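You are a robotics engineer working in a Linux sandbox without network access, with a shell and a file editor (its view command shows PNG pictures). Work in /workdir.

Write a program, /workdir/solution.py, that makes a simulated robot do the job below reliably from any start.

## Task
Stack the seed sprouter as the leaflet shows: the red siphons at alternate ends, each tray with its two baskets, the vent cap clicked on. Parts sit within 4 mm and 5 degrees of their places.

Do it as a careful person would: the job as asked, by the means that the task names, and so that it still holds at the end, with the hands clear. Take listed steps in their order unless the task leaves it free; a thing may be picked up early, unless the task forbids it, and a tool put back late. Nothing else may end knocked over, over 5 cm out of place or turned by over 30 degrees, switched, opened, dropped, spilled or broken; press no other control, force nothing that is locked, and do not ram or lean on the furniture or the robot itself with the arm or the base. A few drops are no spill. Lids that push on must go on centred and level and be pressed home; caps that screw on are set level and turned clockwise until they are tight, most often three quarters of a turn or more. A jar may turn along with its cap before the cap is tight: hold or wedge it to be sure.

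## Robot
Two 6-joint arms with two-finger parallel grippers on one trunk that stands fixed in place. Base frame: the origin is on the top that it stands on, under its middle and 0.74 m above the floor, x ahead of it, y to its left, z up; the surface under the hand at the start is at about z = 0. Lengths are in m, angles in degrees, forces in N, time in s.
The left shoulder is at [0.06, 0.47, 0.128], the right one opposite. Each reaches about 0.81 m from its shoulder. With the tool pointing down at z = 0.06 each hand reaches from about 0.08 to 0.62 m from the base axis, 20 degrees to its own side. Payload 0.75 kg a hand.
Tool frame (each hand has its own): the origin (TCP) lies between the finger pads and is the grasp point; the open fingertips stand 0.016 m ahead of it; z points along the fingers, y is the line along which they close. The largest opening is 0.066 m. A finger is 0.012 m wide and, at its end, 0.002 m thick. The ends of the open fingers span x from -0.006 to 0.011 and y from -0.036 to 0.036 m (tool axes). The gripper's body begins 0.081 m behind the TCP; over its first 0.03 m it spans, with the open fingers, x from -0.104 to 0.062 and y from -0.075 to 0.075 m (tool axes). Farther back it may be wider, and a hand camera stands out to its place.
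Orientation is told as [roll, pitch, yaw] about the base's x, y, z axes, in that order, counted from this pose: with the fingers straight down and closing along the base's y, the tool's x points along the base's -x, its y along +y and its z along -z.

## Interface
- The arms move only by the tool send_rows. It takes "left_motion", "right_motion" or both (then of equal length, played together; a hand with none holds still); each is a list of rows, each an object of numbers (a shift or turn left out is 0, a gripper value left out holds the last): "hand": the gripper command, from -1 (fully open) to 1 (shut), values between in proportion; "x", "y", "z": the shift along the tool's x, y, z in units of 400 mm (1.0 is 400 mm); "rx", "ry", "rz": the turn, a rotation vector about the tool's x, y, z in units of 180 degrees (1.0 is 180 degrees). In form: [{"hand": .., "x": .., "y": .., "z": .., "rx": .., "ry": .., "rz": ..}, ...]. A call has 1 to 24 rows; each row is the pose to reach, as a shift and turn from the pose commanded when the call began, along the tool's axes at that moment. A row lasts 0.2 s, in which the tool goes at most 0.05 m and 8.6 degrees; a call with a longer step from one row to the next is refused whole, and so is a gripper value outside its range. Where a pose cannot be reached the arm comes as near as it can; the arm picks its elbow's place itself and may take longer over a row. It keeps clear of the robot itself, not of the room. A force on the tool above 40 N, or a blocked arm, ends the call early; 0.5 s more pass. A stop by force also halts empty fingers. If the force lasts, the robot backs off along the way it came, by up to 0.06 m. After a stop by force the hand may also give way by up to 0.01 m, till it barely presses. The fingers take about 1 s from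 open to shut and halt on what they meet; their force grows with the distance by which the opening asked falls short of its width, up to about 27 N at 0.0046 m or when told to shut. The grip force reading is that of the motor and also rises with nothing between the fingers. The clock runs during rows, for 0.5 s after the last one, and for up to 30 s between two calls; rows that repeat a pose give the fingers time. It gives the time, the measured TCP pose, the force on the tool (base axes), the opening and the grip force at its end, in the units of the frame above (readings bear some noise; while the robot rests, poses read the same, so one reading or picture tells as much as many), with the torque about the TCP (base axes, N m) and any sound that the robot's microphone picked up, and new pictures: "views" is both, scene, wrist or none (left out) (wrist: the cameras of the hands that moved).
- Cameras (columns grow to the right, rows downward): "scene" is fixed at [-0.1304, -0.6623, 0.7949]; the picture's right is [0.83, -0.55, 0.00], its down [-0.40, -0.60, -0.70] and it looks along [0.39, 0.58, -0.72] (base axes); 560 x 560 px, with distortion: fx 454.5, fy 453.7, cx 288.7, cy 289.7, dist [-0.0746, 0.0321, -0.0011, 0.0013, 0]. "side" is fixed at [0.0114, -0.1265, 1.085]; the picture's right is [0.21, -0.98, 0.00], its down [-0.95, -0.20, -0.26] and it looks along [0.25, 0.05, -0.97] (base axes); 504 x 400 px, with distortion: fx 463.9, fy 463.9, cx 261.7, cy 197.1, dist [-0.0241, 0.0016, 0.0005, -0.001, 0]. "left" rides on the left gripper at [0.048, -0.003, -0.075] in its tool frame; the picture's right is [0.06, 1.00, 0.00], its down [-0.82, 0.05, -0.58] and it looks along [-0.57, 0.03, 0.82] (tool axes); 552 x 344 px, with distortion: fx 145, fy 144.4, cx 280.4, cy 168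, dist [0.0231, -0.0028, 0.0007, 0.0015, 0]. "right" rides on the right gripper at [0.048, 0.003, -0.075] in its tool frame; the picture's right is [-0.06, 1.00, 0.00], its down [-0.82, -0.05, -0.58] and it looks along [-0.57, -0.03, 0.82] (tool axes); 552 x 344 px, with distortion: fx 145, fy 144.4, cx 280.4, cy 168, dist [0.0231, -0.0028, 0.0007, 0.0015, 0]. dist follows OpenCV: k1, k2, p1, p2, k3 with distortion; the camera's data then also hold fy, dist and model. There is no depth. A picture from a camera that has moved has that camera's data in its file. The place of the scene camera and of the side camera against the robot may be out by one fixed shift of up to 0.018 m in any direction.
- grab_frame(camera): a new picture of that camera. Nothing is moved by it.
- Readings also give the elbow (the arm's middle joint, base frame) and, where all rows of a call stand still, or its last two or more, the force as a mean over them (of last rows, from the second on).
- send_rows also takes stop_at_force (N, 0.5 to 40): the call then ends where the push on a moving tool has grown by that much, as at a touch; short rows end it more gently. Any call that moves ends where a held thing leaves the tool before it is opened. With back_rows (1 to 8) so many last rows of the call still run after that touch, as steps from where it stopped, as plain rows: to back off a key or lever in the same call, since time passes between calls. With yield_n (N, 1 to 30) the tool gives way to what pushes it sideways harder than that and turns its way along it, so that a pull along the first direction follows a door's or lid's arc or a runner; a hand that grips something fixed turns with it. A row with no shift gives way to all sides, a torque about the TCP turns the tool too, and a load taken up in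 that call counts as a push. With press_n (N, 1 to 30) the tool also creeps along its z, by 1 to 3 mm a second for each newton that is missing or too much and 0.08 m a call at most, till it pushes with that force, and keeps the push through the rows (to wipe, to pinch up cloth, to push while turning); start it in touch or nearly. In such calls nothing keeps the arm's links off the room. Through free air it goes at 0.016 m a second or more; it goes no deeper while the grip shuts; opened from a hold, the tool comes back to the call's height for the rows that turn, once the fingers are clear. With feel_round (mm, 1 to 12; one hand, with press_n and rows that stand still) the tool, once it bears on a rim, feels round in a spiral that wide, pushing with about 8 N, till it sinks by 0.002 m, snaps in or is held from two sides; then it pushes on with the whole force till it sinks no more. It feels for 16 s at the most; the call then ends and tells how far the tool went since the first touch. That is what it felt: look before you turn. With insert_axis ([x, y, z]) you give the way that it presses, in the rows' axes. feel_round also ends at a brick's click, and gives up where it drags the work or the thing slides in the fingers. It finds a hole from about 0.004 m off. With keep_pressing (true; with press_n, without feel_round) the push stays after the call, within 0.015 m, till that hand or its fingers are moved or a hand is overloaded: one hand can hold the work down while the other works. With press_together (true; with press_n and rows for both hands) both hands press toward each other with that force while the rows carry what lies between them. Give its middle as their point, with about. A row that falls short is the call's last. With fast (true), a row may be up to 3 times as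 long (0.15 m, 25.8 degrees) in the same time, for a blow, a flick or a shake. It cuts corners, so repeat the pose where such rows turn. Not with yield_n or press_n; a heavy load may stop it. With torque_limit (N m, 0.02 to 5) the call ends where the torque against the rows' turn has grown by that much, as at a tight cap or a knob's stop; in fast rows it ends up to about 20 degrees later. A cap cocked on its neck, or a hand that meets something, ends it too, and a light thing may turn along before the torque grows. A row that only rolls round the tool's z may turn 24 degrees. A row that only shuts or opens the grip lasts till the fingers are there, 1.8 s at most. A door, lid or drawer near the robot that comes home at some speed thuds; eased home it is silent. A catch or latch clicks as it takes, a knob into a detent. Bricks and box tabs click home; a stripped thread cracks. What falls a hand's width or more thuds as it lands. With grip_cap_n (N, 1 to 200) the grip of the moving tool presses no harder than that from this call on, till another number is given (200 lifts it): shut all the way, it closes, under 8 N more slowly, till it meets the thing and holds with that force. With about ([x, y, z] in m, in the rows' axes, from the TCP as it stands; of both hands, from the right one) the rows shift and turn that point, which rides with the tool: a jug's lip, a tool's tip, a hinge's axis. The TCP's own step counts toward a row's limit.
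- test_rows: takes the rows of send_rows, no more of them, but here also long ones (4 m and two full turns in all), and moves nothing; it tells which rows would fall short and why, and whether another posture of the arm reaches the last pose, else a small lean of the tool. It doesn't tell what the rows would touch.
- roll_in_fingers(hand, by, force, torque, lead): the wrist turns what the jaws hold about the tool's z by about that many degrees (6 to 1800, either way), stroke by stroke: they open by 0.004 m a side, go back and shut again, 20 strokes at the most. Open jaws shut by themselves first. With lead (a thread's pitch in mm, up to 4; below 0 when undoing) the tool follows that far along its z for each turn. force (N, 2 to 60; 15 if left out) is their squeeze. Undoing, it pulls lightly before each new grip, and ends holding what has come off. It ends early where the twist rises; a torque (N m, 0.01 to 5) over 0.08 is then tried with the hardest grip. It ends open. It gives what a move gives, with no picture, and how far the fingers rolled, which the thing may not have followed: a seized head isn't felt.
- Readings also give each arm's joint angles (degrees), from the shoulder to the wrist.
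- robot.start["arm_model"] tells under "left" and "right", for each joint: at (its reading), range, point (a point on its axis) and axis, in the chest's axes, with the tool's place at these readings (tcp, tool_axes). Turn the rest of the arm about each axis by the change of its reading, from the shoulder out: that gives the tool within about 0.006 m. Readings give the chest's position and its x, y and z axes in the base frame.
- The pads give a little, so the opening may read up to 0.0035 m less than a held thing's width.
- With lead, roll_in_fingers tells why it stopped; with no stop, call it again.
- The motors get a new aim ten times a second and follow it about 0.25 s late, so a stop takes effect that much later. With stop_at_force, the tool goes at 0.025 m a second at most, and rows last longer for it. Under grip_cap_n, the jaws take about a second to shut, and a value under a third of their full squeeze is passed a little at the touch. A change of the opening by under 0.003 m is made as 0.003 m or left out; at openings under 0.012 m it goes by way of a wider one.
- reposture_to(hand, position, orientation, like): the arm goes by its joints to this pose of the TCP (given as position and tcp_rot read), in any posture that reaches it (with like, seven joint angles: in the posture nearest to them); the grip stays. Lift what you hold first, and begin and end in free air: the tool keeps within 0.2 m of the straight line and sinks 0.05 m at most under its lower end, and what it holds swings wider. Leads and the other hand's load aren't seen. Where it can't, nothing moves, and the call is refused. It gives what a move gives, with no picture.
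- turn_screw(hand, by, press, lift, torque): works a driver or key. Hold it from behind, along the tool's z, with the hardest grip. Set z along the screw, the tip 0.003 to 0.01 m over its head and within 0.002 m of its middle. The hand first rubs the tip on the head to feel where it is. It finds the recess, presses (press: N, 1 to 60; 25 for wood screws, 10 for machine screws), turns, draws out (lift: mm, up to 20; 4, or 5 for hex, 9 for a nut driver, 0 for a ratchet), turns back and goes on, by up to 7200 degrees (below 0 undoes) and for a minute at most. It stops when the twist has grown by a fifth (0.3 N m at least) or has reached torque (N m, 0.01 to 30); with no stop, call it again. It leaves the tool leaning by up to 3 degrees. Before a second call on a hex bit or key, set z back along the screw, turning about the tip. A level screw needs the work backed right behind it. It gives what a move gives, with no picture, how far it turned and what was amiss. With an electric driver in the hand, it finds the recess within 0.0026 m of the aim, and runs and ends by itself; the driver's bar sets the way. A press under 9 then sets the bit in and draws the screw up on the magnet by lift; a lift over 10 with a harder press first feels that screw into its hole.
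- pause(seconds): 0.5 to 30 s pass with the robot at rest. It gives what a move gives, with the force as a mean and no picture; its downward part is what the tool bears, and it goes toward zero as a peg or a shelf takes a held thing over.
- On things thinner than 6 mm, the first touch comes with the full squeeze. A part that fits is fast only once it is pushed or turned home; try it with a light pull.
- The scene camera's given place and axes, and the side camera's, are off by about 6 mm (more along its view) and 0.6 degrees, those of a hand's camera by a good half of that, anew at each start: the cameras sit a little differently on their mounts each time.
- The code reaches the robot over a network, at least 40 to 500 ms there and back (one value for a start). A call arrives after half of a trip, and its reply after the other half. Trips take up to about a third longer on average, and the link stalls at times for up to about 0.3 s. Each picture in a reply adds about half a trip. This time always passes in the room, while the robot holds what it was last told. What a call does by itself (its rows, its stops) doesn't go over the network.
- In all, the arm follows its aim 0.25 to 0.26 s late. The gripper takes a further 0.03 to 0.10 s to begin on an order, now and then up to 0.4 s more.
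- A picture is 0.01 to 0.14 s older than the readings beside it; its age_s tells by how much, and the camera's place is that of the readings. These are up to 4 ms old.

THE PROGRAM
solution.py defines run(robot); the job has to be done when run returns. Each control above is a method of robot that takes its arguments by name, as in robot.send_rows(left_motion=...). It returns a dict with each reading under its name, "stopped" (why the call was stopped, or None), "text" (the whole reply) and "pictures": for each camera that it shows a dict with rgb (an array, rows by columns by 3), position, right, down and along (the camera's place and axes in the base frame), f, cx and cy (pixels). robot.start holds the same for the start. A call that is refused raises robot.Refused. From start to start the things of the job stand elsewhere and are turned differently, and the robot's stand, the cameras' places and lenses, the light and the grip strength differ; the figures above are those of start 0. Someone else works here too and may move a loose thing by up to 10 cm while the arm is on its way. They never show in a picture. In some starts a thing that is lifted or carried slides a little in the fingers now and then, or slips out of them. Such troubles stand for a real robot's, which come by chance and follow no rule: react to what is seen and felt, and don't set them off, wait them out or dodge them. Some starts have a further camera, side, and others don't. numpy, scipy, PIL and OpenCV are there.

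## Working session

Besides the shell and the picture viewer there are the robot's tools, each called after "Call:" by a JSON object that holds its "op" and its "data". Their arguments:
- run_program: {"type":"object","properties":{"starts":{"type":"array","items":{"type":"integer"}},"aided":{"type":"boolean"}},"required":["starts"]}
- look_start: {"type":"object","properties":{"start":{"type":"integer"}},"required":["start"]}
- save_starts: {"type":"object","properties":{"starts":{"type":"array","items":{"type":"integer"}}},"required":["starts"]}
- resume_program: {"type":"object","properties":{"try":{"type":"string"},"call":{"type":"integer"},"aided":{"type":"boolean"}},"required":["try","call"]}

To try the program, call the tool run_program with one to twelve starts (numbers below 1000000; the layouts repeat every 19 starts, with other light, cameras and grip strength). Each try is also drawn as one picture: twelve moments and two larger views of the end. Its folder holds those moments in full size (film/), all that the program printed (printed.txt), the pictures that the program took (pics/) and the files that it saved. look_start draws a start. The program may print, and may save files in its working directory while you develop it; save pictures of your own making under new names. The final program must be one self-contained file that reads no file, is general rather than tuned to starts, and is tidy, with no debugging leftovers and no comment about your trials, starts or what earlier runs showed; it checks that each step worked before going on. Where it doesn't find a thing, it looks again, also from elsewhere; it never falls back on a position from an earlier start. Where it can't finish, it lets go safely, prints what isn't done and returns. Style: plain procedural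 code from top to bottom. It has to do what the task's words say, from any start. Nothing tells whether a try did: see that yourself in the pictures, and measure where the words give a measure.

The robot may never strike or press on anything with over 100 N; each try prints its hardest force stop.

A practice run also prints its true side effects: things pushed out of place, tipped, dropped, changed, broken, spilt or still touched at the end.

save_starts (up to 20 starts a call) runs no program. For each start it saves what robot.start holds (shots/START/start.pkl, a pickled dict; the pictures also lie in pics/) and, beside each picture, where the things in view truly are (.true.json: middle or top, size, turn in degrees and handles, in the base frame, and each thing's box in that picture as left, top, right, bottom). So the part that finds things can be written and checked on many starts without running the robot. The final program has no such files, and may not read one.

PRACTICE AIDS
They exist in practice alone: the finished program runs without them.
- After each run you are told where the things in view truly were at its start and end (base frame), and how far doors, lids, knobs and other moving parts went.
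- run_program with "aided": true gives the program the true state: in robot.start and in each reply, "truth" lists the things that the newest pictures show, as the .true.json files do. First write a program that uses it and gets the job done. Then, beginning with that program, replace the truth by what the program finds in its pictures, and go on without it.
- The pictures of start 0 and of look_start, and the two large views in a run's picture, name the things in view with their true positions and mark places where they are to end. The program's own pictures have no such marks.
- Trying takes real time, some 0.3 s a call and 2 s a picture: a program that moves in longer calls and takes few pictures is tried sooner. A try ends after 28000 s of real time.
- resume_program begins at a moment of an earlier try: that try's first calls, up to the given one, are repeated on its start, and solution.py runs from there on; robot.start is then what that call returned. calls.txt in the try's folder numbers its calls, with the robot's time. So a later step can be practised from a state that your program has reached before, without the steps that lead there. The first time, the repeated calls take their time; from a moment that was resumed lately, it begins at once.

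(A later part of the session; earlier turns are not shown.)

Call:
{"op": "run_program", "data": {"starts": [132,133,134,135,136,137,138,139,140,145,147,149]}}

```text
start 132: the program ran to its end; ended at 1352 s after 618 calls; force stops 0; side effects: none; picture: runs/036_start132/film.png
truly, at the start (base frame, m): sprouter dish middle [0.324, -0.019, 0.026], turned -93.0 degrees; sprouter tray middle [0.124, 0.159, 0.023], turned 87.0 degrees; siphon cap middle [0.216, 0.017, 0.015], turned -110.0 degrees; green seed basket middle [0.565, 0.299, 0.015], turned -16.0 degrees; green seed basket middle [0.569, 0.168, 0.015], turned 124.0 degrees; sprouter tray middle [0.09, -0.191, 0.023], turned -164.0 degrees; siphon cap middle [0.212, 0.068, 0.015], turned 86.0 degrees; orange seed basket middle [0.493, 0.045, 0.015], turned 120.0 degrees; orange seed basket middle [0.468, -0.059, 0.015], turned -60.0 degrees; sprouter tray middle [0.354, 0.208, 0.023], turned -101.0 degrees; siphon cap middle [0.206, -0.031, 0.015], turned -71.0 degrees; purple seed basket middle [0.44, -0.188, 0.015], turned -2.0 degrees; purple seed basket middle [0.473, -0.357, 0.015], turned 2.0 degrees; sprouter lid middle [0.333, -0.263, 0.014], turned 102.0 degrees; vent cap middle [0.126, -0.056, 0.011], turned 112.0 degrees; sprouter leaflet middle [0.641, -0.349, 0.133], turned -86.0 degrees
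truly, at the end (base frame, m): sprouter dish middle [0.324, -0.018, 0.026], turned -93.0 degrees; sprouter tray middle [0.325, -0.018, 0.07], turned -93.0 degrees; siphon cap middle [0.322, -0.081, 0.071], turned -147.0 degrees; green seed basket middle [0.329, 0.037, 0.071], turned -94.0 degrees; green seed basket middle [0.325, -0.024, 0.071], turned 87.0 degrees; sprouter tray middle [0.325, -0.017, 0.111], turned 87.0 degrees; siphon cap middle [0.328, 0.047, 0.112], turned 174.0 degrees; orange seed basket middle [0.322, -0.074, 0.112], turned 87.0 degrees; orange seed basket middle [0.325, -0.009, 0.112], turned -93.0 degrees; sprouter tray middle [0.325, -0.018, 0.152], turned -93.0 degrees; siphon cap middle [0.321, -0.081, 0.153], turned -161.0 degrees; purple seed basket middle [0.326, 0.039, 0.153], turned -93.0 degrees; purple seed basket middle [0.325, -0.025, 0.153], turned 86.0 degrees; sprouter lid middle [0.324, -0.018, 0.184], turned -93.0 degrees; vent cap middle [0.324, -0.018, 0.191], turned 46.0 degrees
the tray is not where it was; trying again
The sprouter is stacked.

start 133: the program ran to its end; ended at 1062 s after 538 calls; force stops 0; side effects: none; picture: runs/036_start133/film.png
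truly, at the start (base frame, m): sprouter dish middle [0.23, -0.02, 0.026], turned -90.0 degrees; sprouter tray middle [0.09, 0.227, 0.023], turned 34.0 degrees; siphon cap middle [0.133, 0.076, 0.015], turned -96.0 degrees; green seed basket middle [0.446, 0.252, 0.015], turned 113.0 degrees; green seed basket middle [0.44, 0.113, 0.015], turned -90.0 degrees; sprouter tray middle [0.07, -0.303, 0.023], turned 175.0 degrees; siphon cap middle [0.126, 0.028, 0.015], turned 156.0 degrees; orange seed basket middle [0.373, 0.011, 0.015], turned -99.0 degrees; orange seed basket middle [0.393, -0.085, 0.015], turned -122.0 degrees; sprouter tray middle [0.293, 0.247, 0.023], turned -90.0 degrees; siphon cap middle [0.126, -0.032, 0.015], turned 75.0 degrees; purple seed basket middle [0.353, -0.195, 0.015], turned 6.0 degrees; purple seed basket middle [0.361, -0.308, 0.015], turned -1.0 degrees; sprouter lid middle [0.244, -0.275, 0.014], turned -83.0 degrees; vent cap middle [0.093, -0.136, 0.011], turned 72.0 degrees; sprouter leaflet middle [0.554, -0.29, 0.133], turned -90.0 degrees
truly, at the end (base frame, m): sprouter dish middle [0.23, -0.02, 0.026], turned -90.0 degrees; sprouter tray middle [0.23, -0.02, 0.152], turned -90.0 degrees; siphon cap middle [0.23, -0.084, 0.153], turned -127.0 degrees; green seed basket middle [0.231, -0.026, 0.071], turned 90.0 degrees; green seed basket middle [0.231, 0.037, 0.071], turned 90.0 degrees; sprouter tray middle [0.231, -0.02, 0.111], turned 90.0 degrees; siphon cap middle [0.231, -0.083, 0.071], turned -142.0 degrees; orange seed basket middle [0.232, -0.012, 0.112], turned 90.0 degrees; orange seed basket middle [0.232, -0.075, 0.112], turned -90.0 degrees; sprouter tray middle [0.231, -0.02, 0.07], turned -90.0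 degrees; siphon cap middle [0.231, 0.044, 0.112], turned 147.0 degrees; purple seed basket middle [0.231, 0.035, 0.153], turned 90.0 degrees; purple seed basket middle [0.231, -0.027, 0.153], turned 90.0 degrees; sprouter lid middle [0.23, -0.02, 0.184], turned 90.0 degrees; vent cap middle [0.23, -0.02, 0.191], turned -56.0 degrees; sprouter leaflet middle [0.554, -0.29, 0.133], turned -90.0 degrees
The sprouter is stacked.

start 134: the program ran to its end; ended at 969 s after 514 calls; force stops 0; side effects: none; picture: runs/036_start134/film.png
truly, at the start (base frame, m): sprouter dish middle [0.287, 0.059, 0.026], turned -86.0 degrees; sprouter tray middle [0.061, 0.228, 0.023], turned 1.0 degrees; siphon cap middle [0.077, 0.055, 0.015], turned -165.0 degrees; green seed basket middle [0.441, 0.353, 0.015], turned 114.0 degrees; green seed basket middle [0.399, 0.193, 0.015], turned -174.0 degrees; sprouter tray middle [0.069, -0.216, 0.023], turned 59.0 degrees; siphon cap middle [0.169, 0.138, 0.015], turned -90.0 degrees; orange seed basket middle [0.532, 0.079, 0.015], turned 38.0 degrees; orange seed basket middle [0.419, -0.008, 0.015], turned 29.0 degrees; sprouter tray middle [0.249, 0.285, 0.023], turned -90.0 degrees; siphon cap middle [0.084, -0.014, 0.015], turned 115.0 degrees; purple seed basket middle [0.444, -0.145, 0.015], turned -33.0 degrees; purple seed basket middle [0.45, -0.283, 0.015], turned -17.0 degrees; sprouter lid middle [0.321, -0.166, 0.014], turned 86.0 degrees; vent cap middle [0.206, -0.101, 0.011], turned 1.0 degrees; sprouter leaflet middle [0.604, -0.24, 0.133], turned -90.0 degrees
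truly, at the end (base frame, m): sprouter dish middle [0.287, 0.058, 0.026], turned -86.0 degrees; sprouter tray middle [0.288, 0.058, 0.152], turned -86.0 degrees; siphon cap middle [0.292, -0.006, 0.071], turned -139.0 degrees; green seed basket middle [0.284, 0.113, 0.071], turned -86.0 degrees; green seed basket middle [0.289, 0.051, 0.071], turned -86.0 degrees; sprouter tray middle [0.289, 0.057, 0.111], turned 94.0 degrees; siphon cap middle [0.285, 0.121, 0.112], turned 48.0 degrees; orange seed basket middle [0.288, 0.065, 0.112], turned -87.0 degrees; orange seed basket middle [0.293, 0.0, 0.112], turned -86.0 degrees; sprouter tray middle [0.288, 0.058, 0.07], turned -86.0 degrees; siphon cap middle [0.292, -0.005, 0.153], turned -146.0 degrees; purple seed basket middle [0.289, 0.05, 0.153], turned -87.0 degrees; purple seed basket middle [0.283, 0.115, 0.153], turned 94.0 degrees; sprouter lid middle [0.287, 0.058, 0.184], turned 94.0 degrees; vent cap middle [0.287, 0.058, 0.191], turned -14.0 degrees
The sprouter is stacked.

start 135: the program ran to its end; ended at 1150 s after 524 calls; force stops 0; side effects: none; picture: runs/036_start135/film.png
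truly, at the start (base frame, m): sprouter dish middle [0.316, -0.013, 0.026], turned -88.0 degrees; sprouter tray middle [0.226, 0.231, 0.023], turned -95.0 degrees; siphon cap middle [0.226, 0.022, 0.015], turned 97.0 degrees; green seed basket middle [0.511, 0.348, 0.015], turned 31.0 degrees; green seed basket middle [0.539, 0.137, 0.015], turned -109.0 degrees; sprouter tray middle [0.264, -0.261, 0.023], turned -92.0 degrees; siphon cap middle [0.175, 0.101, 0.015], turned 140.0 degrees; orange seed basket middle [0.468, 0.026, 0.015], turned -174.0 degrees; orange seed basket middle [0.467, -0.076, 0.015], turned -83.0 degrees; sprouter tray middle [0.353, 0.239, 0.023], turned -95.0 degrees; siphon cap middle [0.114, 0.082, 0.015], turned 154.0 degrees; purple seed basket middle [0.481, -0.245, 0.015], turned -9.0 degrees; purple seed basket middle [0.468, -0.409, 0.015], turned -64.0 degrees; sprouter lid middle [0.38, -0.221, 0.014], turned -87.0 degrees; vent cap middle [0.192, -0.057, 0.011], turned -179.0 degrees; sprouter leaflet middle [0.644, -0.19, 0.133], turned -89.0 degrees
truly, at the end (base frame, m): sprouter dish middle [0.316, -0.013, 0.026], turned -88.0 degrees; sprouter tray middle [0.317, -0.012, 0.152], turned -88.0 degrees; siphon cap middle [0.319, -0.076, 0.071], turned 4.0 degrees; green seed basket middle [0.314, 0.042, 0.071], turned -88.0 degrees; green seed basket middle [0.317, -0.021, 0.071], turned -88.0 degrees; sprouter tray middle [0.317, -0.013, 0.111], turned 92.0 degrees; siphon cap middle [0.315, 0.05, 0.112], turned 163.0 degrees; orange seed basket middle [0.316, -0.006, 0.112], turned -88.0 degrees; orange seed basket middle [0.319, -0.069, 0.112], turned 93.0 degrees; sprouter tray middle [0.316, -0.013, 0.07],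 turned -88.0 degrees; siphon cap middle [0.319, -0.076, 0.153], turned -111.0 degrees; purple seed basket middle [0.317, -0.019, 0.153], turned -88.0 degrees; purple seed basket middle [0.315, 0.045, 0.153], turned 92.0 degrees; sprouter lid middle [0.316, -0.013, 0.184], turned 92.0 degrees; vent cap middle [0.316, -0.013, 0.191], turned -169.0 degrees
the green basket is not where it was; trying again
The sprouter is stacked.

start 136: the program ran to its end; ended at 1272 s after 578 calls; force stops 0; side effects: none; picture: runs/036_start136/film.png
truly, at the start (base frame, m): sprouter dish middle [0.332, -0.026, 0.026], turned -95.0 degrees; sprouter tray middle [0.176, 0.213, 0.023], turned 122.0 degrees; siphon cap middle [0.142, 0.034, 0.015], turned 123.0 degrees; green seed basket middle [0.514, 0.354, 0.015], turned 149.0 degrees; green seed basket middle [0.523, 0.15, 0.015], turned -55.0 degrees; sprouter tray middle [0.152, -0.178, 0.023], turned 174.0 degrees; siphon cap middle [0.217, 0.082, 0.015], turned -145.0 degrees; orange seed basket middle [0.505, 0.034, 0.015], turned -2.0 degrees; orange seed basket middle [0.465, -0.081, 0.015], turned -8.0 degrees; sprouter tray middle [0.375, 0.229, 0.023], turned -91.0 degrees; siphon cap middle [0.209, -0.007, 0.015], turned 135.0 degrees; purple seed basket middle [0.461, -0.206, 0.015], turned -5.0 degrees; purple seed basket middle [0.474, -0.315, 0.015], turned 177.0 degrees; sprouter lid middle [0.331, -0.294, 0.014], turned -99.0 degrees; vent cap middle [0.209, -0.058, 0.011], turned -25.0 degrees; sprouter leaflet middle [0.631, -0.334, 0.133], turned -93.0 degrees
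truly, at the end (base frame, m): sprouter dish middle [0.332, -0.026, 0.026], turned -95.0 degrees; sprouter tray middle [0.333, -0.026, 0.07], turned -96.0 degrees; siphon cap middle [0.327, -0.09, 0.153], turned -164.0 degrees; green seed basket middle [0.34, 0.03, 0.071], turned 84.0 degrees; green seed basket middle [0.332, -0.033, 0.071], turned -96.0 degrees; sprouter tray middle [0.333, -0.027, 0.111], turned 84.0 degrees; siphon cap middle [0.34, 0.036, 0.112], turned -73.0 degrees; orange seed basket middle [0.333, -0.021, 0.112], turned 84.0 degrees; orange seed basket middle [0.328, -0.083, 0.112], turned 84.0 degrees; sprouter tray middle [0.333, -0.026, 0.152], turned -96.0 degrees; siphon cap middle [0.327, -0.089, 0.071], turned 148.0 degrees; purple seed basket middle [0.338, 0.029, 0.153], turned 85.0 degrees; purple seed basket middle [0.333, -0.033, 0.153], turned -96.0 degrees; sprouter lid middle [0.332, -0.026, 0.184], turned 84.0 degrees; vent cap middle [0.332, -0.026, 0.191], turned 42.0 degrees; sprouter leaflet middle [0.631, -0.334, 0.133], turned -93.0 degrees
The sprouter is stacked.

start 137: the program ran to its end; ended at 870 s after 392 calls; force stops 0; side effects: none; picture: runs/036_start137/film.png
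truly, at the start (base frame, m): sprouter dish middle [0.264, -0.009, 0.026], turned -85.0 degrees; sprouter tray middle [0.142, 0.226, 0.023], turned -96.0 degrees; siphon cap middle [0.158, 0.082, 0.015], turned -68.0 degrees; green seed basket middle [0.442, 0.319, 0.015], turned -96.0 degrees; green seed basket middle [0.578, 0.128, 0.015], turned -135.0 degrees; sprouter tray middle [0.045, -0.219, 0.023], turned 12.0 degrees; siphon cap middle [0.169, 0.027, 0.015], turned 105.0 degrees; orange seed basket middle [0.378, 0.041, 0.015], turned 174.0 degrees; orange seed basket middle [0.407, -0.063, 0.015], turned -176.0 degrees; sprouter tray middle [0.297, 0.238, 0.023], turned -76.0 degrees; siphon cap middle [0.099, -0.001, 0.015], turned -11.0 degrees; purple seed basket middle [0.373, -0.179, 0.015], turned 7.0 degrees; purple seed basket middle [0.42, -0.293, 0.015], turned -10.0 degrees; sprouter lid middle [0.288, -0.378, 0.014], turned 118.0 degrees; vent cap middle [0.123, -0.088, 0.011], turned -56.0 degrees; sprouter leaflet middle [0.583, -0.263, 0.133], turned -93.0 degrees
truly, at the end (base frame, m): sprouter dish middle [0.264, -0.009, 0.026], turned -85.0 degrees; sprouter tray middle [0.265, -0.009, 0.152], turned -85.0 degrees; siphon cap middle [0.26, 0.054, 0.112], turned 76.0 degrees; green seed basket middle [0.26, 0.048, 0.071], turned 95.0 degrees; green seed basket middle [0.266, -0.016, 0.071], turned -85.0 degrees; sprouter tray middle [0.265, -0.009, 0.111], turned 95.0 degrees; siphon cap middle [0.27, -0.071, 0.071], turned 14.0 degrees; orange seed basket middle [0.27, -0.066, 0.112], turned -85.0 degrees; orange seed basket middle [0.266, -0.001, 0.112], turned 95.0 degrees; sprouter tray middle [0.264, -0.009, 0.07], turned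 -85.0 degrees; siphon cap middle [0.176, -0.047, 0.015], turned -12.0 degrees; purple seed basket middle [0.26, 0.046, 0.153], turned -85.0 degrees; purple seed basket middle [0.266, -0.016, 0.153], turned -85.0 degrees; sprouter lid middle [0.288, -0.378, 0.014], turned 118.0 degrees; vent cap middle [0.123, -0.088, 0.011], turned -56.0 degrees
the siphon is not where it was; trying again
the right arm has no free way; trying again
the right arm has no free way; trying again
the right arm has no free way; trying again
the right arm has no free way; trying again
the right arm has no free way; trying again
the right arm has no free way; trying again
the right arm has no free way; trying again
the right arm has no free way; trying again
the right arm has no free way; trying again
the right arm has no free way; trying again
the right arm has no free way; trying again
the right arm has no free way
the right arm has no free way
the right arm has no free way
Not stacked: siphon, lid, vent cap

start 138: the program ran to its end; ended at 1234 s after 668 calls; force stops 0; side effects: none; picture: runs/036_start138/film.png
truly, at the start (base frame, m): sprouter dish middle [0.328, -0.026, 0.026], turned -88.0 degrees; sprouter tray middle [0.17, 0.255, 0.023], turned -148.0 degrees; siphon cap middle [0.177, -0.011, 0.015], turned 52.0 degrees; green seed basket middle [0.372, 0.366, 0.015], turned 32.0 degrees; green seed basket middle [0.594, 0.156, 0.015], turned -94.0 degrees; sprouter tray middle [0.153, -0.246, 0.023], turned -121.0 degrees; siphon cap middle [0.124, -0.044, 0.015], turned 143.0 degrees; orange seed basket middle [0.587, 0.006, 0.015], turned 167.0 degrees; orange seed basket middle [0.494, -0.07, 0.015], turned 177.0 degrees; sprouter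 tray middle [0.378, 0.187, 0.023], turned -94.0 degrees; siphon cap middle [0.239, 0.046, 0.015], turned -90.0 degrees; purple seed basket middle [0.457, -0.195, 0.015], turned -174.0 degrees; purple seed basket middle [0.446, -0.322, 0.015], turned -127.0 degrees; sprouter lid middle [0.311, -0.272, 0.014], turned -93.0 degrees; vent cap middle [0.231, -0.113, 0.011], turned -8.0 degrees; sprouter leaflet middle [0.655, -0.298, 0.133], turned -90.0 degrees
truly, at the end (base frame, m): sprouter dish middle [0.328, -0.025, 0.026], turned -88.0 degrees; sprouter tray middle [0.328, -0.025, 0.07], turned -88.0 degrees; siphon cap middle [0.327, 0.039, 0.112], turned 117.0 degrees; green seed basket middle [0.327, 0.031, 0.071], turned -87.0 degrees; green seed basket middle [0.329, -0.031, 0.071], turned -88.0 degrees; sprouter tray middle [0.329, -0.025, 0.111], turned 92.0 degrees; siphon cap middle [0.331, -0.089, 0.153], turned -72.0 degrees; orange seed basket middle [0.332, -0.08, 0.112], turned -88.0 degrees; orange seed basket middle [0.33, -0.018, 0.112], turned 92.0 degrees; sprouter tray middle [0.329, -0.025, 0.152], turned -88.0 degrees; siphon cap middle [0.331, -0.088, 0.071], turned -177.0 degrees; purple seed basket middle [0.328, 0.031, 0.153], turned 92.0 degrees; purple seed basket middle [0.33, -0.031, 0.153], turned -88.0 degrees; sprouter lid middle [0.328, -0.025, 0.184], turned 92.0 degrees; vent cap middle [0.328, -0.025, 0.191], turned 82.0 degrees
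the orange basket does not go home; trying again
the stack is not where it was; trying again
the purple basket is not where it was; trying again
The sprouter is stacked.

start 139: the program ran to its end; ended at 1318 s after 573 calls; force stops 0; side effects: none; picture: runs/036_start139/film.png
truly, at the start (base frame, m): sprouter dish middle [0.362, -0.04, 0.026], turned -79.0 degrees; sprouter tray middle [0.169, 0.241, 0.023], turned -116.0 degrees; siphon cap middle [0.234, 0.106, 0.015], turned 148.0 degrees; green seed basket middle [0.658, 0.178, 0.015], turned 117.0 degrees; green seed basket middle [0.486, 0.167, 0.015], turned -15.0 degrees; sprouter tray middle [0.108, -0.228, 0.023], turned -141.0 degrees; siphon cap middle [0.165, -0.036, 0.015], turned 7.0 degrees; orange seed basket middle [0.531, 0.036, 0.015], turned 11.0 degrees; orange seed basket middle [0.481, -0.077, 0.015], turned 0.0 degrees; sprouter tray middle [0.366, 0.22, 0.023], turned -78.0 degrees; siphon cap middle [0.156, -0.078, 0.015], turned -93.0 degrees; purple seed basket middle [0.486, -0.191, 0.015], turned 0.0 degrees; purple seed basket middle [0.461, -0.331, 0.015], turned 21.0 degrees; sprouter lid middle [0.325, -0.273, 0.014], turned -74.0 degrees; vent cap middle [0.098, -0.061, 0.011], turned -81.0 degrees; sprouter leaflet middle [0.641, -0.269, 0.133], turned -86.0 degrees
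truly, at the end (base frame, m): sprouter dish middle [0.362, -0.04, 0.026], turned -79.0 degrees; sprouter tray middle [0.363, -0.04, 0.07], turned -79.0 degrees; siphon cap middle [0.351, 0.022, 0.112], turned 71.0 degrees; green seed basket middle [0.363, -0.046, 0.071], turned -79.0 degrees; green seed basket middle [0.352, 0.016, 0.071], turned 101.0 degrees; sprouter tray middle [0.363, -0.04, 0.111], turned 101.0 degrees; siphon cap middle [0.374, -0.101, 0.153], turned 106.0 degrees; orange seed basket middle [0.362, -0.033, 0.112], turned 100.0 degrees; orange seed basket middle [0.374, -0.095, 0.112], turned -79.0 degrees; sprouter tray middle [0.362, -0.039, 0.152], turned -79.0 degrees; siphon cap middle [0.375, -0.102, 0.071], turned 83.0 degrees; purple seed basket middle [0.353, 0.017, 0.153], turned -79.0 degrees; purple seed basket middle [0.365, -0.046, 0.153], turned 101.0 degrees; sprouter lid middle [0.361, -0.04, 0.184], turned 101.0 degrees; vent cap middle [0.361, -0.04, 0.191], turned -170.0 degrees
the right arm was stopped on its way; going on
The sprouter is stacked.

start 140: the program ran to its end; ended at 1033 s after 474 calls; force stops 0; side effects: none; picture: runs/036_start140/film.png
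truly, at the start (base frame, m): sprouter dish middle [0.346, -0.022, 0.026], turned -102.0 degrees; sprouter tray middle [0.174, 0.173, 0.023], turned 180.0 degrees; siphon cap middle [0.202, 0.077, 0.015], turned -18.0 degrees; green seed basket middle [0.599, 0.18, 0.015], turned 171.0 degrees; green seed basket middle [0.507, 0.186, 0.015], turned 15.0 degrees; sprouter tray middle [0.178, -0.27, 0.023], turned 65.0 degrees; siphon cap middle [0.166, -0.085, 0.015], turned -144.0 degrees; orange seed basket middle [0.522, 0.064, 0.015], turned -39.0 degrees; orange seed basket middle [0.469, -0.068, 0.015], turned 2.0 degrees; sprouter tray middle [0.376, 0.218, 0.023], turned -81.0 degrees; siphon cap middle [0.114, -0.099, 0.015], turned -137.0 degrees; purple seed basket middle [0.494, -0.185, 0.015], turned 85.0 degrees; purple seed basket middle [0.494, -0.309, 0.015], turned 25.0 degrees; sprouter lid middle [0.358, -0.262, 0.014], turned -73.0 degrees; vent cap middle [0.213, -0.011, 0.011], turned -43.0 degrees; sprouter leaflet middle [0.654, -0.29, 0.133], turned -90.0 degrees
truly, at the end (base frame, m): sprouter dish middle [0.346, -0.022, 0.026], turned -102.0 degrees; sprouter tray middle [0.347, -0.021, 0.07], turned -102.0 degrees; siphon cap middle [0.361, 0.041, 0.112], turned -147.0 degrees; green seed basket middle [0.344, -0.027, 0.071], turned -102.0 degrees; green seed basket middle [0.359, 0.034, 0.071], turned 78.0 degrees; sprouter tray middle [0.347, -0.021, 0.111], turned 78.0 degrees; siphon cap middle [0.334, -0.084, 0.153], turned -112.0 degrees; orange seed basket middle [0.349, -0.015, 0.112], turned -102.0 degrees; orange seed basket middle [0.336, -0.075, 0.112], turned 78.0 degrees; sprouter tray middle [0.347, -0.021, 0.152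], turned -102.0 degrees; siphon cap middle [0.334, -0.083, 0.071], turned -59.0 degrees; purple seed basket middle [0.359, 0.035, 0.153], turned 78.0 degrees; purple seed basket middle [0.347, -0.028, 0.153], turned 78.0 degrees; sprouter lid middle [0.346, -0.022, 0.184], turned -102.0 degrees; vent cap middle [0.346, -0.022, 0.191], turned 32.0 degrees
The sprouter is stacked.

start 145: the program ran to its end; ended at 993 s after 549 calls; force stops 0; side effects: none; picture: runs/036_start145/film.png
truly, at the start (base frame, m): sprouter dish middle [0.336, -0.013, 0.026], turned -88.0 degrees; sprouter tray middle [0.208, 0.215, 0.023], turned -75.0 degrees; siphon cap middle [0.314, 0.14, 0.015], turned -73.0 degrees; green seed basket middle [0.524, 0.288, 0.015], turned 127.0 degrees; green seed basket middle [0.648, 0.089, 0.015], turned -88.0 degrees; sprouter tray middle [0.145, -0.235, 0.023], turned -119.0 degrees; siphon cap middle [0.214, 0.052, 0.015], turned -104.0 degrees; orange seed basket middle [0.526, 0.039, 0.015], turned 4.0 degrees; orange seed basket middle [0.468, -0.082, 0.015], turned 83.0 degrees; sprouter tray middle [0.401, 0.196, 0.023], turned -95.0 degrees; siphon cap middle [0.208, -0.05, 0.015], turned -74.0 degrees; purple seed basket middle [0.438, -0.192, 0.015], turned 21.0 degrees; purple seed basket middle [0.459, -0.311, 0.015], turned -13.0 degrees; sprouter lid middle [0.313, -0.282, 0.014], turned -73.0 degrees; vent cap middle [0.141, -0.093, 0.011], turned -67.0 degrees; sprouter leaflet middle [0.626, -0.285, 0.133], turned -91.0 degrees
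truly, at the end (base frame, m): sprouter dish middle [0.337, -0.013, 0.026], turned -88.0 degrees; sprouter tray middle [0.337, -0.012, 0.152], turned -88.0 degrees; siphon cap middle [0.339, -0.076, 0.071], turned -17.0 degrees; green seed basket middle [0.337, 0.045, 0.071], turned 92.0 degrees; green seed basket middle [0.337, -0.019, 0.071], turned -87.0 degrees; sprouter tray middle [0.338, -0.011, 0.111], turned 92.0 degrees; siphon cap middle [0.339, -0.075, 0.153], turned 146.0 degrees; orange seed basket middle [0.337, -0.005, 0.112], turned 92.0 degrees; orange seed basket middle [0.339, -0.069, 0.112], turned 92.0 degrees; sprouter tray middle [0.337, -0.012, 0.07], turned -88.0 degrees; siphon cap middle [0.336, 0.052, 0.112], turned 15.0 degrees; purple seed basket middle [0.336, -0.018, 0.153], turned -88.0 degrees; purple seed basket middle [0.335, 0.045, 0.153], turned 92.0 degrees; sprouter lid middle [0.336, -0.012, 0.184], turned 92.0 degrees; vent cap middle [0.336, -0.012, 0.191], turned -6.0 degrees
the purple basket is not where it was; trying again
The sprouter is stacked.

start 147: the program ran to its end; ended at 916 s after 486 calls; force stops 0; side effects: none; picture: runs/036_start147/film.png
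truly, at the start (base frame, m): sprouter dish middle [0.272, -0.082, 0.026], turned -93.0 degrees; sprouter tray middle [0.135, 0.122, 0.023], turned -17.0 degrees; siphon cap middle [0.135, -0.042, 0.015], turned 69.0 degrees; green seed basket middle [0.479, 0.226, 0.015], turned 151.0 degrees; green seed basket middle [0.42, 0.105, 0.015], turned -12.0 degrees; sprouter tray middle [0.203, -0.307, 0.023], turned -83.0 degrees; siphon cap middle [0.168, -0.084, 0.015], turned -173.0 degrees; orange seed basket middle [0.411, -0.006, 0.015], turned -103.0 degrees; orange seed basket middle [0.402, -0.131, 0.015], turned 4.0 degrees; sprouter tray middle [0.296, 0.148, 0.023], turned -88.0 degrees; siphon cap middle [0.16, -0.178, 0.015], turned 148.0 degrees; purple seed basket middle [0.419, -0.246, 0.015], turned -1.0 degrees; purple seed basket middle [0.326, -0.46, 0.015], turned -123.0 degrees; sprouter lid middle [0.327, -0.29, 0.014], turned -90.0 degrees; vent cap middle [0.073, -0.225, 0.011], turned 180.0 degrees; sprouter leaflet middle [0.58, -0.359, 0.133], turned -92.0 degrees
truly, at the end (base frame, m): sprouter dish middle [0.272, -0.082, 0.026], turned -93.0 degrees; sprouter tray middle [0.272, -0.081, 0.152], turned -93.0 degrees; siphon cap middle [0.277, -0.017, 0.112], turned -48.0 degrees; green seed basket middle [0.273, -0.09, 0.071], turned -93.0 degrees; green seed basket middle [0.276, -0.025, 0.071], turned -93.0 degrees; sprouter tray middle [0.273, -0.081, 0.111], turned 87.0 degrees; siphon cap middle [0.269, -0.144, 0.071], turned -73.0 degrees; orange seed basket middle [0.275, -0.074, 0.112], turned 87.0 degrees; orange seed basket middle [0.27, -0.137, 0.112], turned 87.0 degrees; sprouter tray middle [0.272, -0.081, 0.07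], turned -93.0 degrees; siphon cap middle [0.269, -0.144, 0.153], turned 74.0 degrees; purple seed basket middle [0.277, -0.026, 0.153], turned 87.0 degrees; purple seed basket middle [0.273, -0.087, 0.153], turned 87.0 degrees; sprouter lid middle [0.272, -0.082, 0.184], turned 87.0 degrees; vent cap middle [0.272, -0.082, 0.191], turned 27.0 degrees; sprouter leaflet middle [0.58, -0.359, 0.133], turned -92.0 degrees
The sprouter is stacked.

start 149: the program ran to its end; ended at 1031 s after 507 calls; force stops 0; side effects: none; picture: runs/036_start149/film.png
truly, at the start (base frame, m): sprouter dish middle [0.31, 0.023, 0.026], turned -90.0 degrees; sprouter tray middle [0.135, 0.255, 0.023], turned -63.0 degrees; siphon cap middle [0.209, 0.116, 0.015], turned 42.0 degrees; green seed basket middle [0.466, 0.344, 0.015], turned -11.0 degrees; green seed basket middle [0.406, 0.183, 0.015], turned 0.0 degrees; sprouter tray middle [0.189, -0.241, 0.023], turned 106.0 degrees; siphon cap middle [0.219, 0.004, 0.015], turned -123.0 degrees; orange seed basket middle [0.511, 0.083, 0.015], turned 56.0 degrees; orange seed basket middle [0.431, -0.027, 0.015], turned 0.0 degrees; sprouter tray middle [0.289, 0.256, 0.023], turned -91.0 degrees; siphon cap middle [0.095, 0.111, 0.015], turned 82.0 degrees; purple seed basket middle [0.385, -0.136, 0.015], turned -90.0 degrees; purple seed basket middle [0.43, -0.241, 0.015], turned 86.0 degrees; sprouter lid middle [0.375, -0.355, 0.014], turned -167.0 degrees; vent cap middle [0.165, -0.058, 0.011], turned -58.0 degrees; sprouter leaflet middle [0.599, -0.232, 0.133], turned -90.0 degrees
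truly, at the end (base frame, m): sprouter dish middle [0.31, 0.023, 0.026], turned -90.0 degrees; sprouter tray middle [0.309, 0.021, 0.152], turned -90.0 degrees; siphon cap middle [0.309, -0.042, 0.153], turned -38.0 degrees; green seed basket middle [0.311, 0.016, 0.071], turned 90.0 degrees; green seed basket middle [0.311, 0.079, 0.071], turned -90.0 degrees; sprouter tray middle [0.31, 0.022, 0.111], turned 90.0 degrees; siphon cap middle [0.311, -0.042, 0.071], turned 145.0 degrees; orange seed basket middle [0.311, 0.028, 0.112], turned 89.0 degrees; orange seed basket middle [0.311, -0.034, 0.112], turned -90.0 degrees; sprouter tray middle [0.311, 0.022, 0.07], turned -90.0 degrees; siphon cap middle [0.31, 0.085, 0.112], turned -23.0 degrees; purple seed basket middle [0.309, 0.078, 0.153], turned -90.0 degrees; purple seed basket middle [0.31, 0.014, 0.153], turned 91.0 degrees; sprouter lid middle [0.309, 0.021, 0.184], turned 90.0 degrees; vent cap middle [0.309, 0.021, 0.191], turned -167.0 degrees
The sprouter is stacked.
```

```bash
cd /workdir; cmp solution.py tmp/sol036.py && echo same; tail -n 32 runs/036_start137/calls.txt | cut -c1-200; ls runs/036_start137/pics | tail -8; cat rp.py | head -60
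```

```text
same
361 802.7 s send_rows
362 803.7 s send_rows
363 805.7 s send_rows
364 806.7 s send_rows
365 808.7 s send_rows
366 810.1 s send_rows
367 811.5 s send_rows
368 813.0 s send_rows
369 814.4 s send_rows
370 815.9 s send_rows
371 817.3 s send_rows
372 818.8 s send_rows
373 820.8 s send_rows
374 822.2 s send_rows
375 823.7 s send_rows
376 825.1 s send_rows
377 826.6 s send_rows
378 827.8 s send_rows
379 828.8 s send_rows
380 830.6 s send_rows
381 832.7 s send_rows
382 833.7 s send_rows
383 836.1 s send_rows
384 842.5 s send_rows
385 843.5 s send_rows
386 845.7 s send_rows
387 846.7 s send_rows
388 848.9 s pause
389 849.9 s send_rows
390 865.2 s send_rows
391 867.8 s send_rows
392 870.2 s send_rows
426_right.json
426_right.png
429_right.json
429_right.png
432_right.json
432_right.png
434_right.json
434_right.png
# deterministic replay of a logged run with the same solution; snapshots the state before each look and pick
import sys,pickle,os,cv2
sol,run=sys.argv[1:3]; last=int(sys.argv[3]) if len(sys.argv)>3 else 10**9
L=pickle.load(open(f'runs/{run}/log.pkl','rb')); src=open(sol).read()
os.makedirs(f'tmp/snap/{run}',exist_ok=True); os.chdir(f'tmp/snap/{run}')
g={'__name__':'s'}; exec(compile(src,'/workdir/'+sol,'exec'),g)
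class Fake:
    class Refused(Exception): pass
    start=L[0][2]; n=0
    def __getattr__(s,name):
        def call(**kw):
            s.n+=1
            if s.n>=len(L) or s.n>last: os._exit(0)
            if L[s.n][0]!=name: print('DIVERGED',s.n,name,L[s.n][0]); os._exit(0)
            return L[s.n][2]
        return call
F=Fake()
def snap(tag):
    for t in g['THINGS']: t['fit']=None if tag=='pick' else t.get('fit')
    pickle.dump({k:g[k] for k in ('THINGS','FILTER','ARMS','TABLE','CUR')},open(f'{tag}_{F.n+(tag=="look"):03d}.pkl','wb'))
g['wrapf']('pick',None,lambda robot,plan:(g['CUR'].update(next=plan),snap('pick')))
g['wrapf']('look',None,lambda *a,**k:snap('look'))
g['run'](F)
```

View /workdir/runs/036_start137/film.png

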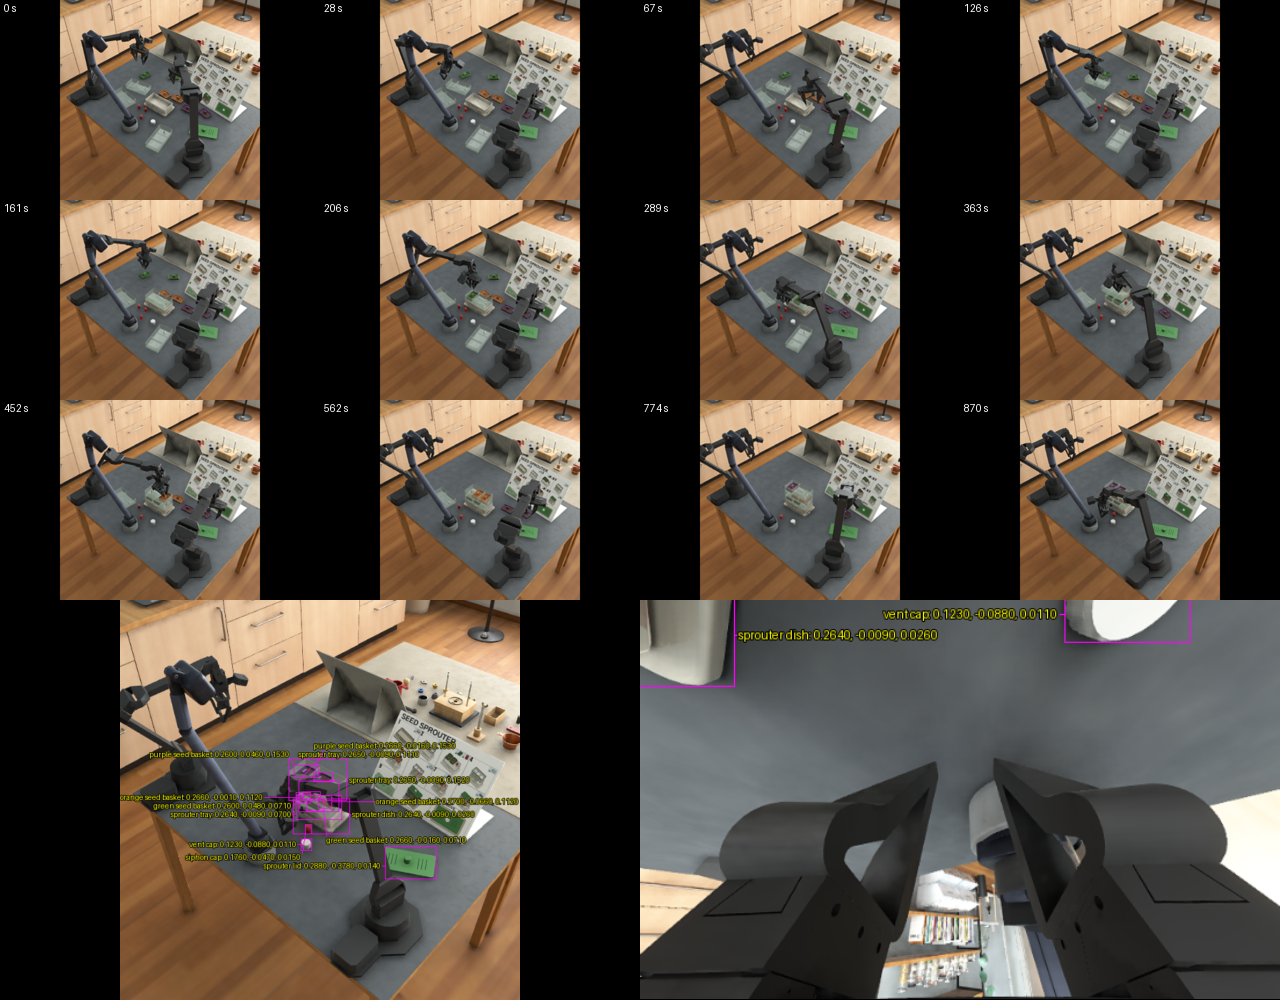

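```bash
cd /workdir; wc -l src/*.py; cat src/p5*.py
```

```text
  269 src/p1_geometry.py
  163 src/p2_arm.py
  243 src/p3_vision.py
  261 src/p4_find.py
  232 src/p5_motion.py
  198 src/p6_plan.py
  157 src/p7_look.py
  396 src/p8_task.py
 1919 total
# ---------------------------------------------------------------- moving among the things

def block(xs, ys, zs, step=15):
    """Points on the faces of a box, from measures in mm."""
    axes = [np.linspace(low, high, 2 + int((high - low) / step)) for low, high in (xs, ys, zs)]
    grid = np.stack(np.meshgrid(*axes), -1).reshape(-1, 3)
    return grid[((grid == grid.min(0)) | (grid == grid.max(0))).any(1)] * MM


HAND = np.vstack([block((-32, 32), (-73, 73), (-113, -81)), block((34, 62), (-15, 15), (-110, -66)),
                  block((-108, -40), (-26, 26), (-155, -98)),
                  block((-40, 40), (-35, 35), (-230, -115), 30)])
FOCUS = pose(np.array([3, 0, 28]) * MM)


def finger_points(width):
    pieces = finger_pieces(width)
    slopes = [np.linspace(piece[:4], piece[4:8], 9).reshape(-1, 3) for piece in pieces[::3]]
    return np.vstack(pieces + slopes)


def load_points(thing, in_tool):
    corners = thing["body"]["corners"]
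    return apply(in_tool, block(*np.c_[corners.min(0), corners.max(0)] / MM, 12))


def in_hand(arm):
    """The pose of the held thing in the tool's frame."""
    return inv(tool_pose(arm)) @ world_pose(arm["held"])


def things_near(points, margin):
    """The standing things that may lie within margin of the points."""
    things = [thing for thing in THINGS if thing["hand"] is None]
    middles = np.array([thing["T"][:3, :3] @ thing["body"]["middle"] + thing["T"][:3, 3] for thing in things])
    beyond = np.maximum(np.maximum(points.min(0) - middles, middles - points.max(0)), 0)
    return [thing for thing, far in zip(things, norm(beyond, axis=1)) if far < thing["radius"] + margin]


def gap_to(thing, points):
    return distance(thing["body"], apply(inv(thing["T"]), points)).min()


def clearance(arm, q, points, near=()):
    """The least gap, up to 30 mm, between the things and the arm with these points of its fingers and load.

    The points may come close to the things in near, and dip into the first of them if it is a tray.
    """
    frames = chain(arm, q)
    body, points = apply(frames[-1], HAND), apply(frames[-1], points)
    forearm = np.linspace(frames[3][:3, 3], frames[5][:3, 3], 8)
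    gaps = [30 * MM, body[:, 2].min(), points[:, 2].min() + 25 * MM * bool(near)]
    gaps += [gap_to(thing, forearm) - 40 * MM for thing in things_near(forearm, 70 * MM) if thing["kind"] != "turret"]
    gaps += [gap_to(thing, body) for thing in things_near(body, 30 * MM)]
    gaps += [gap_to(thing, points) for thing in things_near(points, 30 * MM)
             if not any(thing is other for other in near)]
    if near and near[0]["kind"] == "tray":
        local = apply(inv(near[0]["T"]), points)
        within = (np.array([85, 43]) * MM - abs(local[:, :2])).min(1)
        gaps.append(np.maximum(local[:, 2] - 46 * MM, within).min() + 4 * MM)
    return min(gaps)


def within_reach(arm, T):
    """The pose, drawn in towards the shoulder if it is too far out for the elbow or the wrist."""
    inward = (arm["shoulder"] - T[:3, 3] + arm["lengths"][2] * T[:3, 2]) * (1, 1, 0)
    for _ in range(40):
        q = true_joints(arm, T, 1)
        if q[2] > 17 * DEG and q[4] < 119 * DEG:
            break
        T = pose(inward * 5 * MM / norm(inward)) @ T
    return T


def levelled(T, in_tool):
    """The tool pose T, turned about the held thing so that this stands upright."""
    held = T @ in_tool
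    return upright(*held[:3, 3], yaw_of(held)) @ inv(in_tool)


def route(arm, start, goal, points, in_tool=None):
    """The lowest free way between two sets of joints, as a list of joints; None if there is none."""
    count = 2 + rows_needed(arm, start, goal, 25 * MM, 10 * DEG)
    tools = [chain(arm, q)[-1] for q in np.linspace(start, goal, count)]
    if in_tool is not None and max(tilt_of(tools[0] @ in_tool), tilt_of(tools[-1] @ in_tool)) < 60 * DEG:
        tools[1:-1] = [levelled(T, in_tool) for T in tools[1:-1]]
    ends = [(chain(arm, q)[-1][:3, 3], clearance(arm, q, points)) for q in (start, goal)]
    low, tight = min(place[2] for place, _ in ends), min(room_in_joints(start) - 1 * DEG, 0)
    for height in np.r_[0, np.arange(low + 0.02, 0.36, 0.02)]:
        rise, fall = ([raised(T, lift) for lift in np.arange(0.02, height - T[2, 3], 0.02)]
                      for T in (tools[0], tools[-1]))
        path = [start]
        for T in rise + [raised(T, max(height - T[2, 3], 0)) for T in tools] + fall[::-1]:
            q = true_joints(arm, within_reach(arm, T), 2)
            needed = min([25 * MM] + [gap - 3 * MM + 0.2 * norm(T[:3, 3] - place) for place, gap in ends])
            if room_in_joints(q) < tight or abs(q - path[-1]).max() > 40 * DEG or clearance(arm, q, points) < needed:
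                break
            path.append(q)
        else:
            return [q for q in path if min(abs(q - start).max(), abs(q - goal).max()) > 1.5 * DEG] + [goal]
    return None


def detour(arm, start, goal, points, in_tool):
    """A way round: by a pose beside one of its ends, or else by the arm's place of rest."""
    ends = [chain(arm, q)[-1] for q in (goal, start)]
    shifts = [pose((far * np.cos(a), far * np.sin(a), far / 2))
              for far in (0.06, 0.12) for a in np.array([1, 2, 0, -1, 3, -2]) * arm["side"] * np.pi / 4]
    for via in [joints_for(arm, shift @ T) for shift in shifts for T in ends] + [rest_joints(arm)]:
        if via is not None and clearance(arm, via, points) > 20 * MM:
            there = route(arm, start, via, points, in_tool)
            onward = there and route(arm, via, goal, points, in_tool)
            if onward:
                return there + onward
    return None


def rest_joints(arm):
    return joints_for(arm, hand_at(0.22, arm["side"] * 0.43, 0.24, -arm["side"] * 20 * DEG))


def hand_at(x, y, z, yaw, pitch=0.0):
    T = upright(x, y, z, yaw) @ pose(turn=-Y * pitch)
    T[:3, :3] = T[:3, :3] @ DOWN
    return T


def travel(robot, arm, goal):
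    """Takes the arm to the joints goal, over whatever is in the way. The other arm makes room."""
    for other in ARMS.values():
        if other is not arm and not other["resting"]:
            rest(robot, other)
    arm["resting"] = False
    move_freely(robot, arm, goal)


def rest(robot, arm):
    move_freely(robot, arm, rest_joints(arm))
    arm["resting"] = True


def carried_points(arm):
    """Points of the fingers and of what they hold, in the tool's frame."""
    load = [load_points(arm["held"], in_hand(arm))] if arm["held"] else []
    return np.vstack([finger_points(arm["width"])] + load)


def way_to(arm, goal):
    points, in_tool = carried_points(arm), in_hand(arm) if arm["held"] else None
    return route(arm, arm["q"], goal, points, in_tool) or detour(arm, arm["q"], goal, points, in_tool)


def move_freely(robot, arm, goal):
    if not arm["synced"]:
        reposture(robot, arm, arm["q"])
    path = way_to(arm, goal)
    if path is None:
        raise Trouble(f"the {arm['name']} arm has no free way")
    follow(robot, arm, path)


def miss(arm, q, T):
    """How far the point ahead of the fingers is from where T has it, as a twist in base axes."""
    now, goal = chain(arm, q)[-1] @ FOCUS, T @ FOCUS
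    return np.r_[goal[:3, 3] - now[:3, 3], twist(goal @ inv(now))[3:]]


def closest_joints(arm, q, T, free):
    """Brings the tool as near to T as the free joints can; a little tilt is cheap."""
    weights = 1 / np.array([0.15 * MM, 0.15 * MM, 1 * MM, 1 * DEG, 1 * DEG, 0.2 * DEG])
    q = q.copy()
    for _ in range(3):
        frames = chain(arm, q)
        point = (frames[-1] @ FOCUS)[:3, 3]
        axes = np.array([frame[:3, :3] @ axis for frame, axis in zip(frames[1:], AXES)])
        levers = point - np.array([frame[:3, 3] for frame in frames[1:7]])
        jacobian = np.c_[np.cross(axes, levers), axes].T[:, free]
        q[free] += np.linalg.lstsq(jacobian * weights[:, None], miss(arm, q, T) * weights, rcond=None)[0]
    return q


JERK = np.array([0.15, 0.25, 0.35, 0.11, 0.13, 0.25]) * DEG
BACK = np.array([0, 0, 0, 0.7, 0.9, 0.7]) * DEG


def settle(robot, arm, T, slack=1.0):
    """Brings the tool exactly to T. The joints move in small jerks, so this takes a few tries."""
    for attempt in range(12):
        free = abs(closest_joints(arm, arm["q"], T, np.ones(6, bool)) - arm["q"]) > JERK * slack
        free[3:] = True
        change = closest_joints(arm, arm["q"], T, free) - arm["q"]
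        change *= abs(change) > JERK * slack * (1 + 0.05 * attempt)
        if not change.any():
            return
        run_up = np.sign(change) * np.maximum(BACK - abs(change), 0)
        follow(robot, arm, [arm["q"] - run_up] * bool(run_up.any()) + [arm["q"] + change], 10 * MM)


def glide(robot, arm, T, step=10 * MM, learn=True):
    """Moves the tool straight to T. Joints that would hardly move are left as they are."""
    start = tool_pose(arm)
    shift, turn = twist(inv(start) @ T).reshape(2, 3)
    free = abs(reach(arm, within_reach(arm, T)) - arm["q"]) > JERK
    free[3:] = True
    path = [arm["q"]]
    for s in np.linspace(0, 1, 2 + int(norm(shift) / step))[1:]:
        path.append(closest_joints(arm, path[-1], within_reach(arm, start @ pose(shift * s, turn * s)), free))
    follow(robot, arm, path[1:], step * 1.1, learn)


def swung(arm, T, lift):
    """The pose from which the shoulder alone brings the tool down by lift to T."""
    q = reach(arm, T)
    q[1] -= lift / norm((T @ FOCUS)[:2, 3] - arm["shoulder"][:2])
    return chain(arm, q)[-1]


def dip(robot, arm, T):
    """Lowers the tool to the height of T by the shoulder alone, so that it cannot stray."""
    q = arm["q"].copy()
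    q[1] -= miss(arm, q, T)[2] / norm((T @ FOCUS)[:2, 3] - arm["shoulder"][:2])
    follow(robot, arm, [q], 3 * MM, learn=False)


def press_home(robot, arm):
    """Pushes down by the shoulder, harder and harder until a catch snaps, and eases off again."""
    light = arm["order"]
    while not arm["snapped"] and arm["push"] < 24 and arm["order"][1] < light[1] + 7 * DEG:
        send(robot, arm, [arm["order"] + np.eye(6)[1] * 0.6 * DEG] * 2)
    send(robot, arm, list(np.linspace(arm["order"], light, 5)))
```

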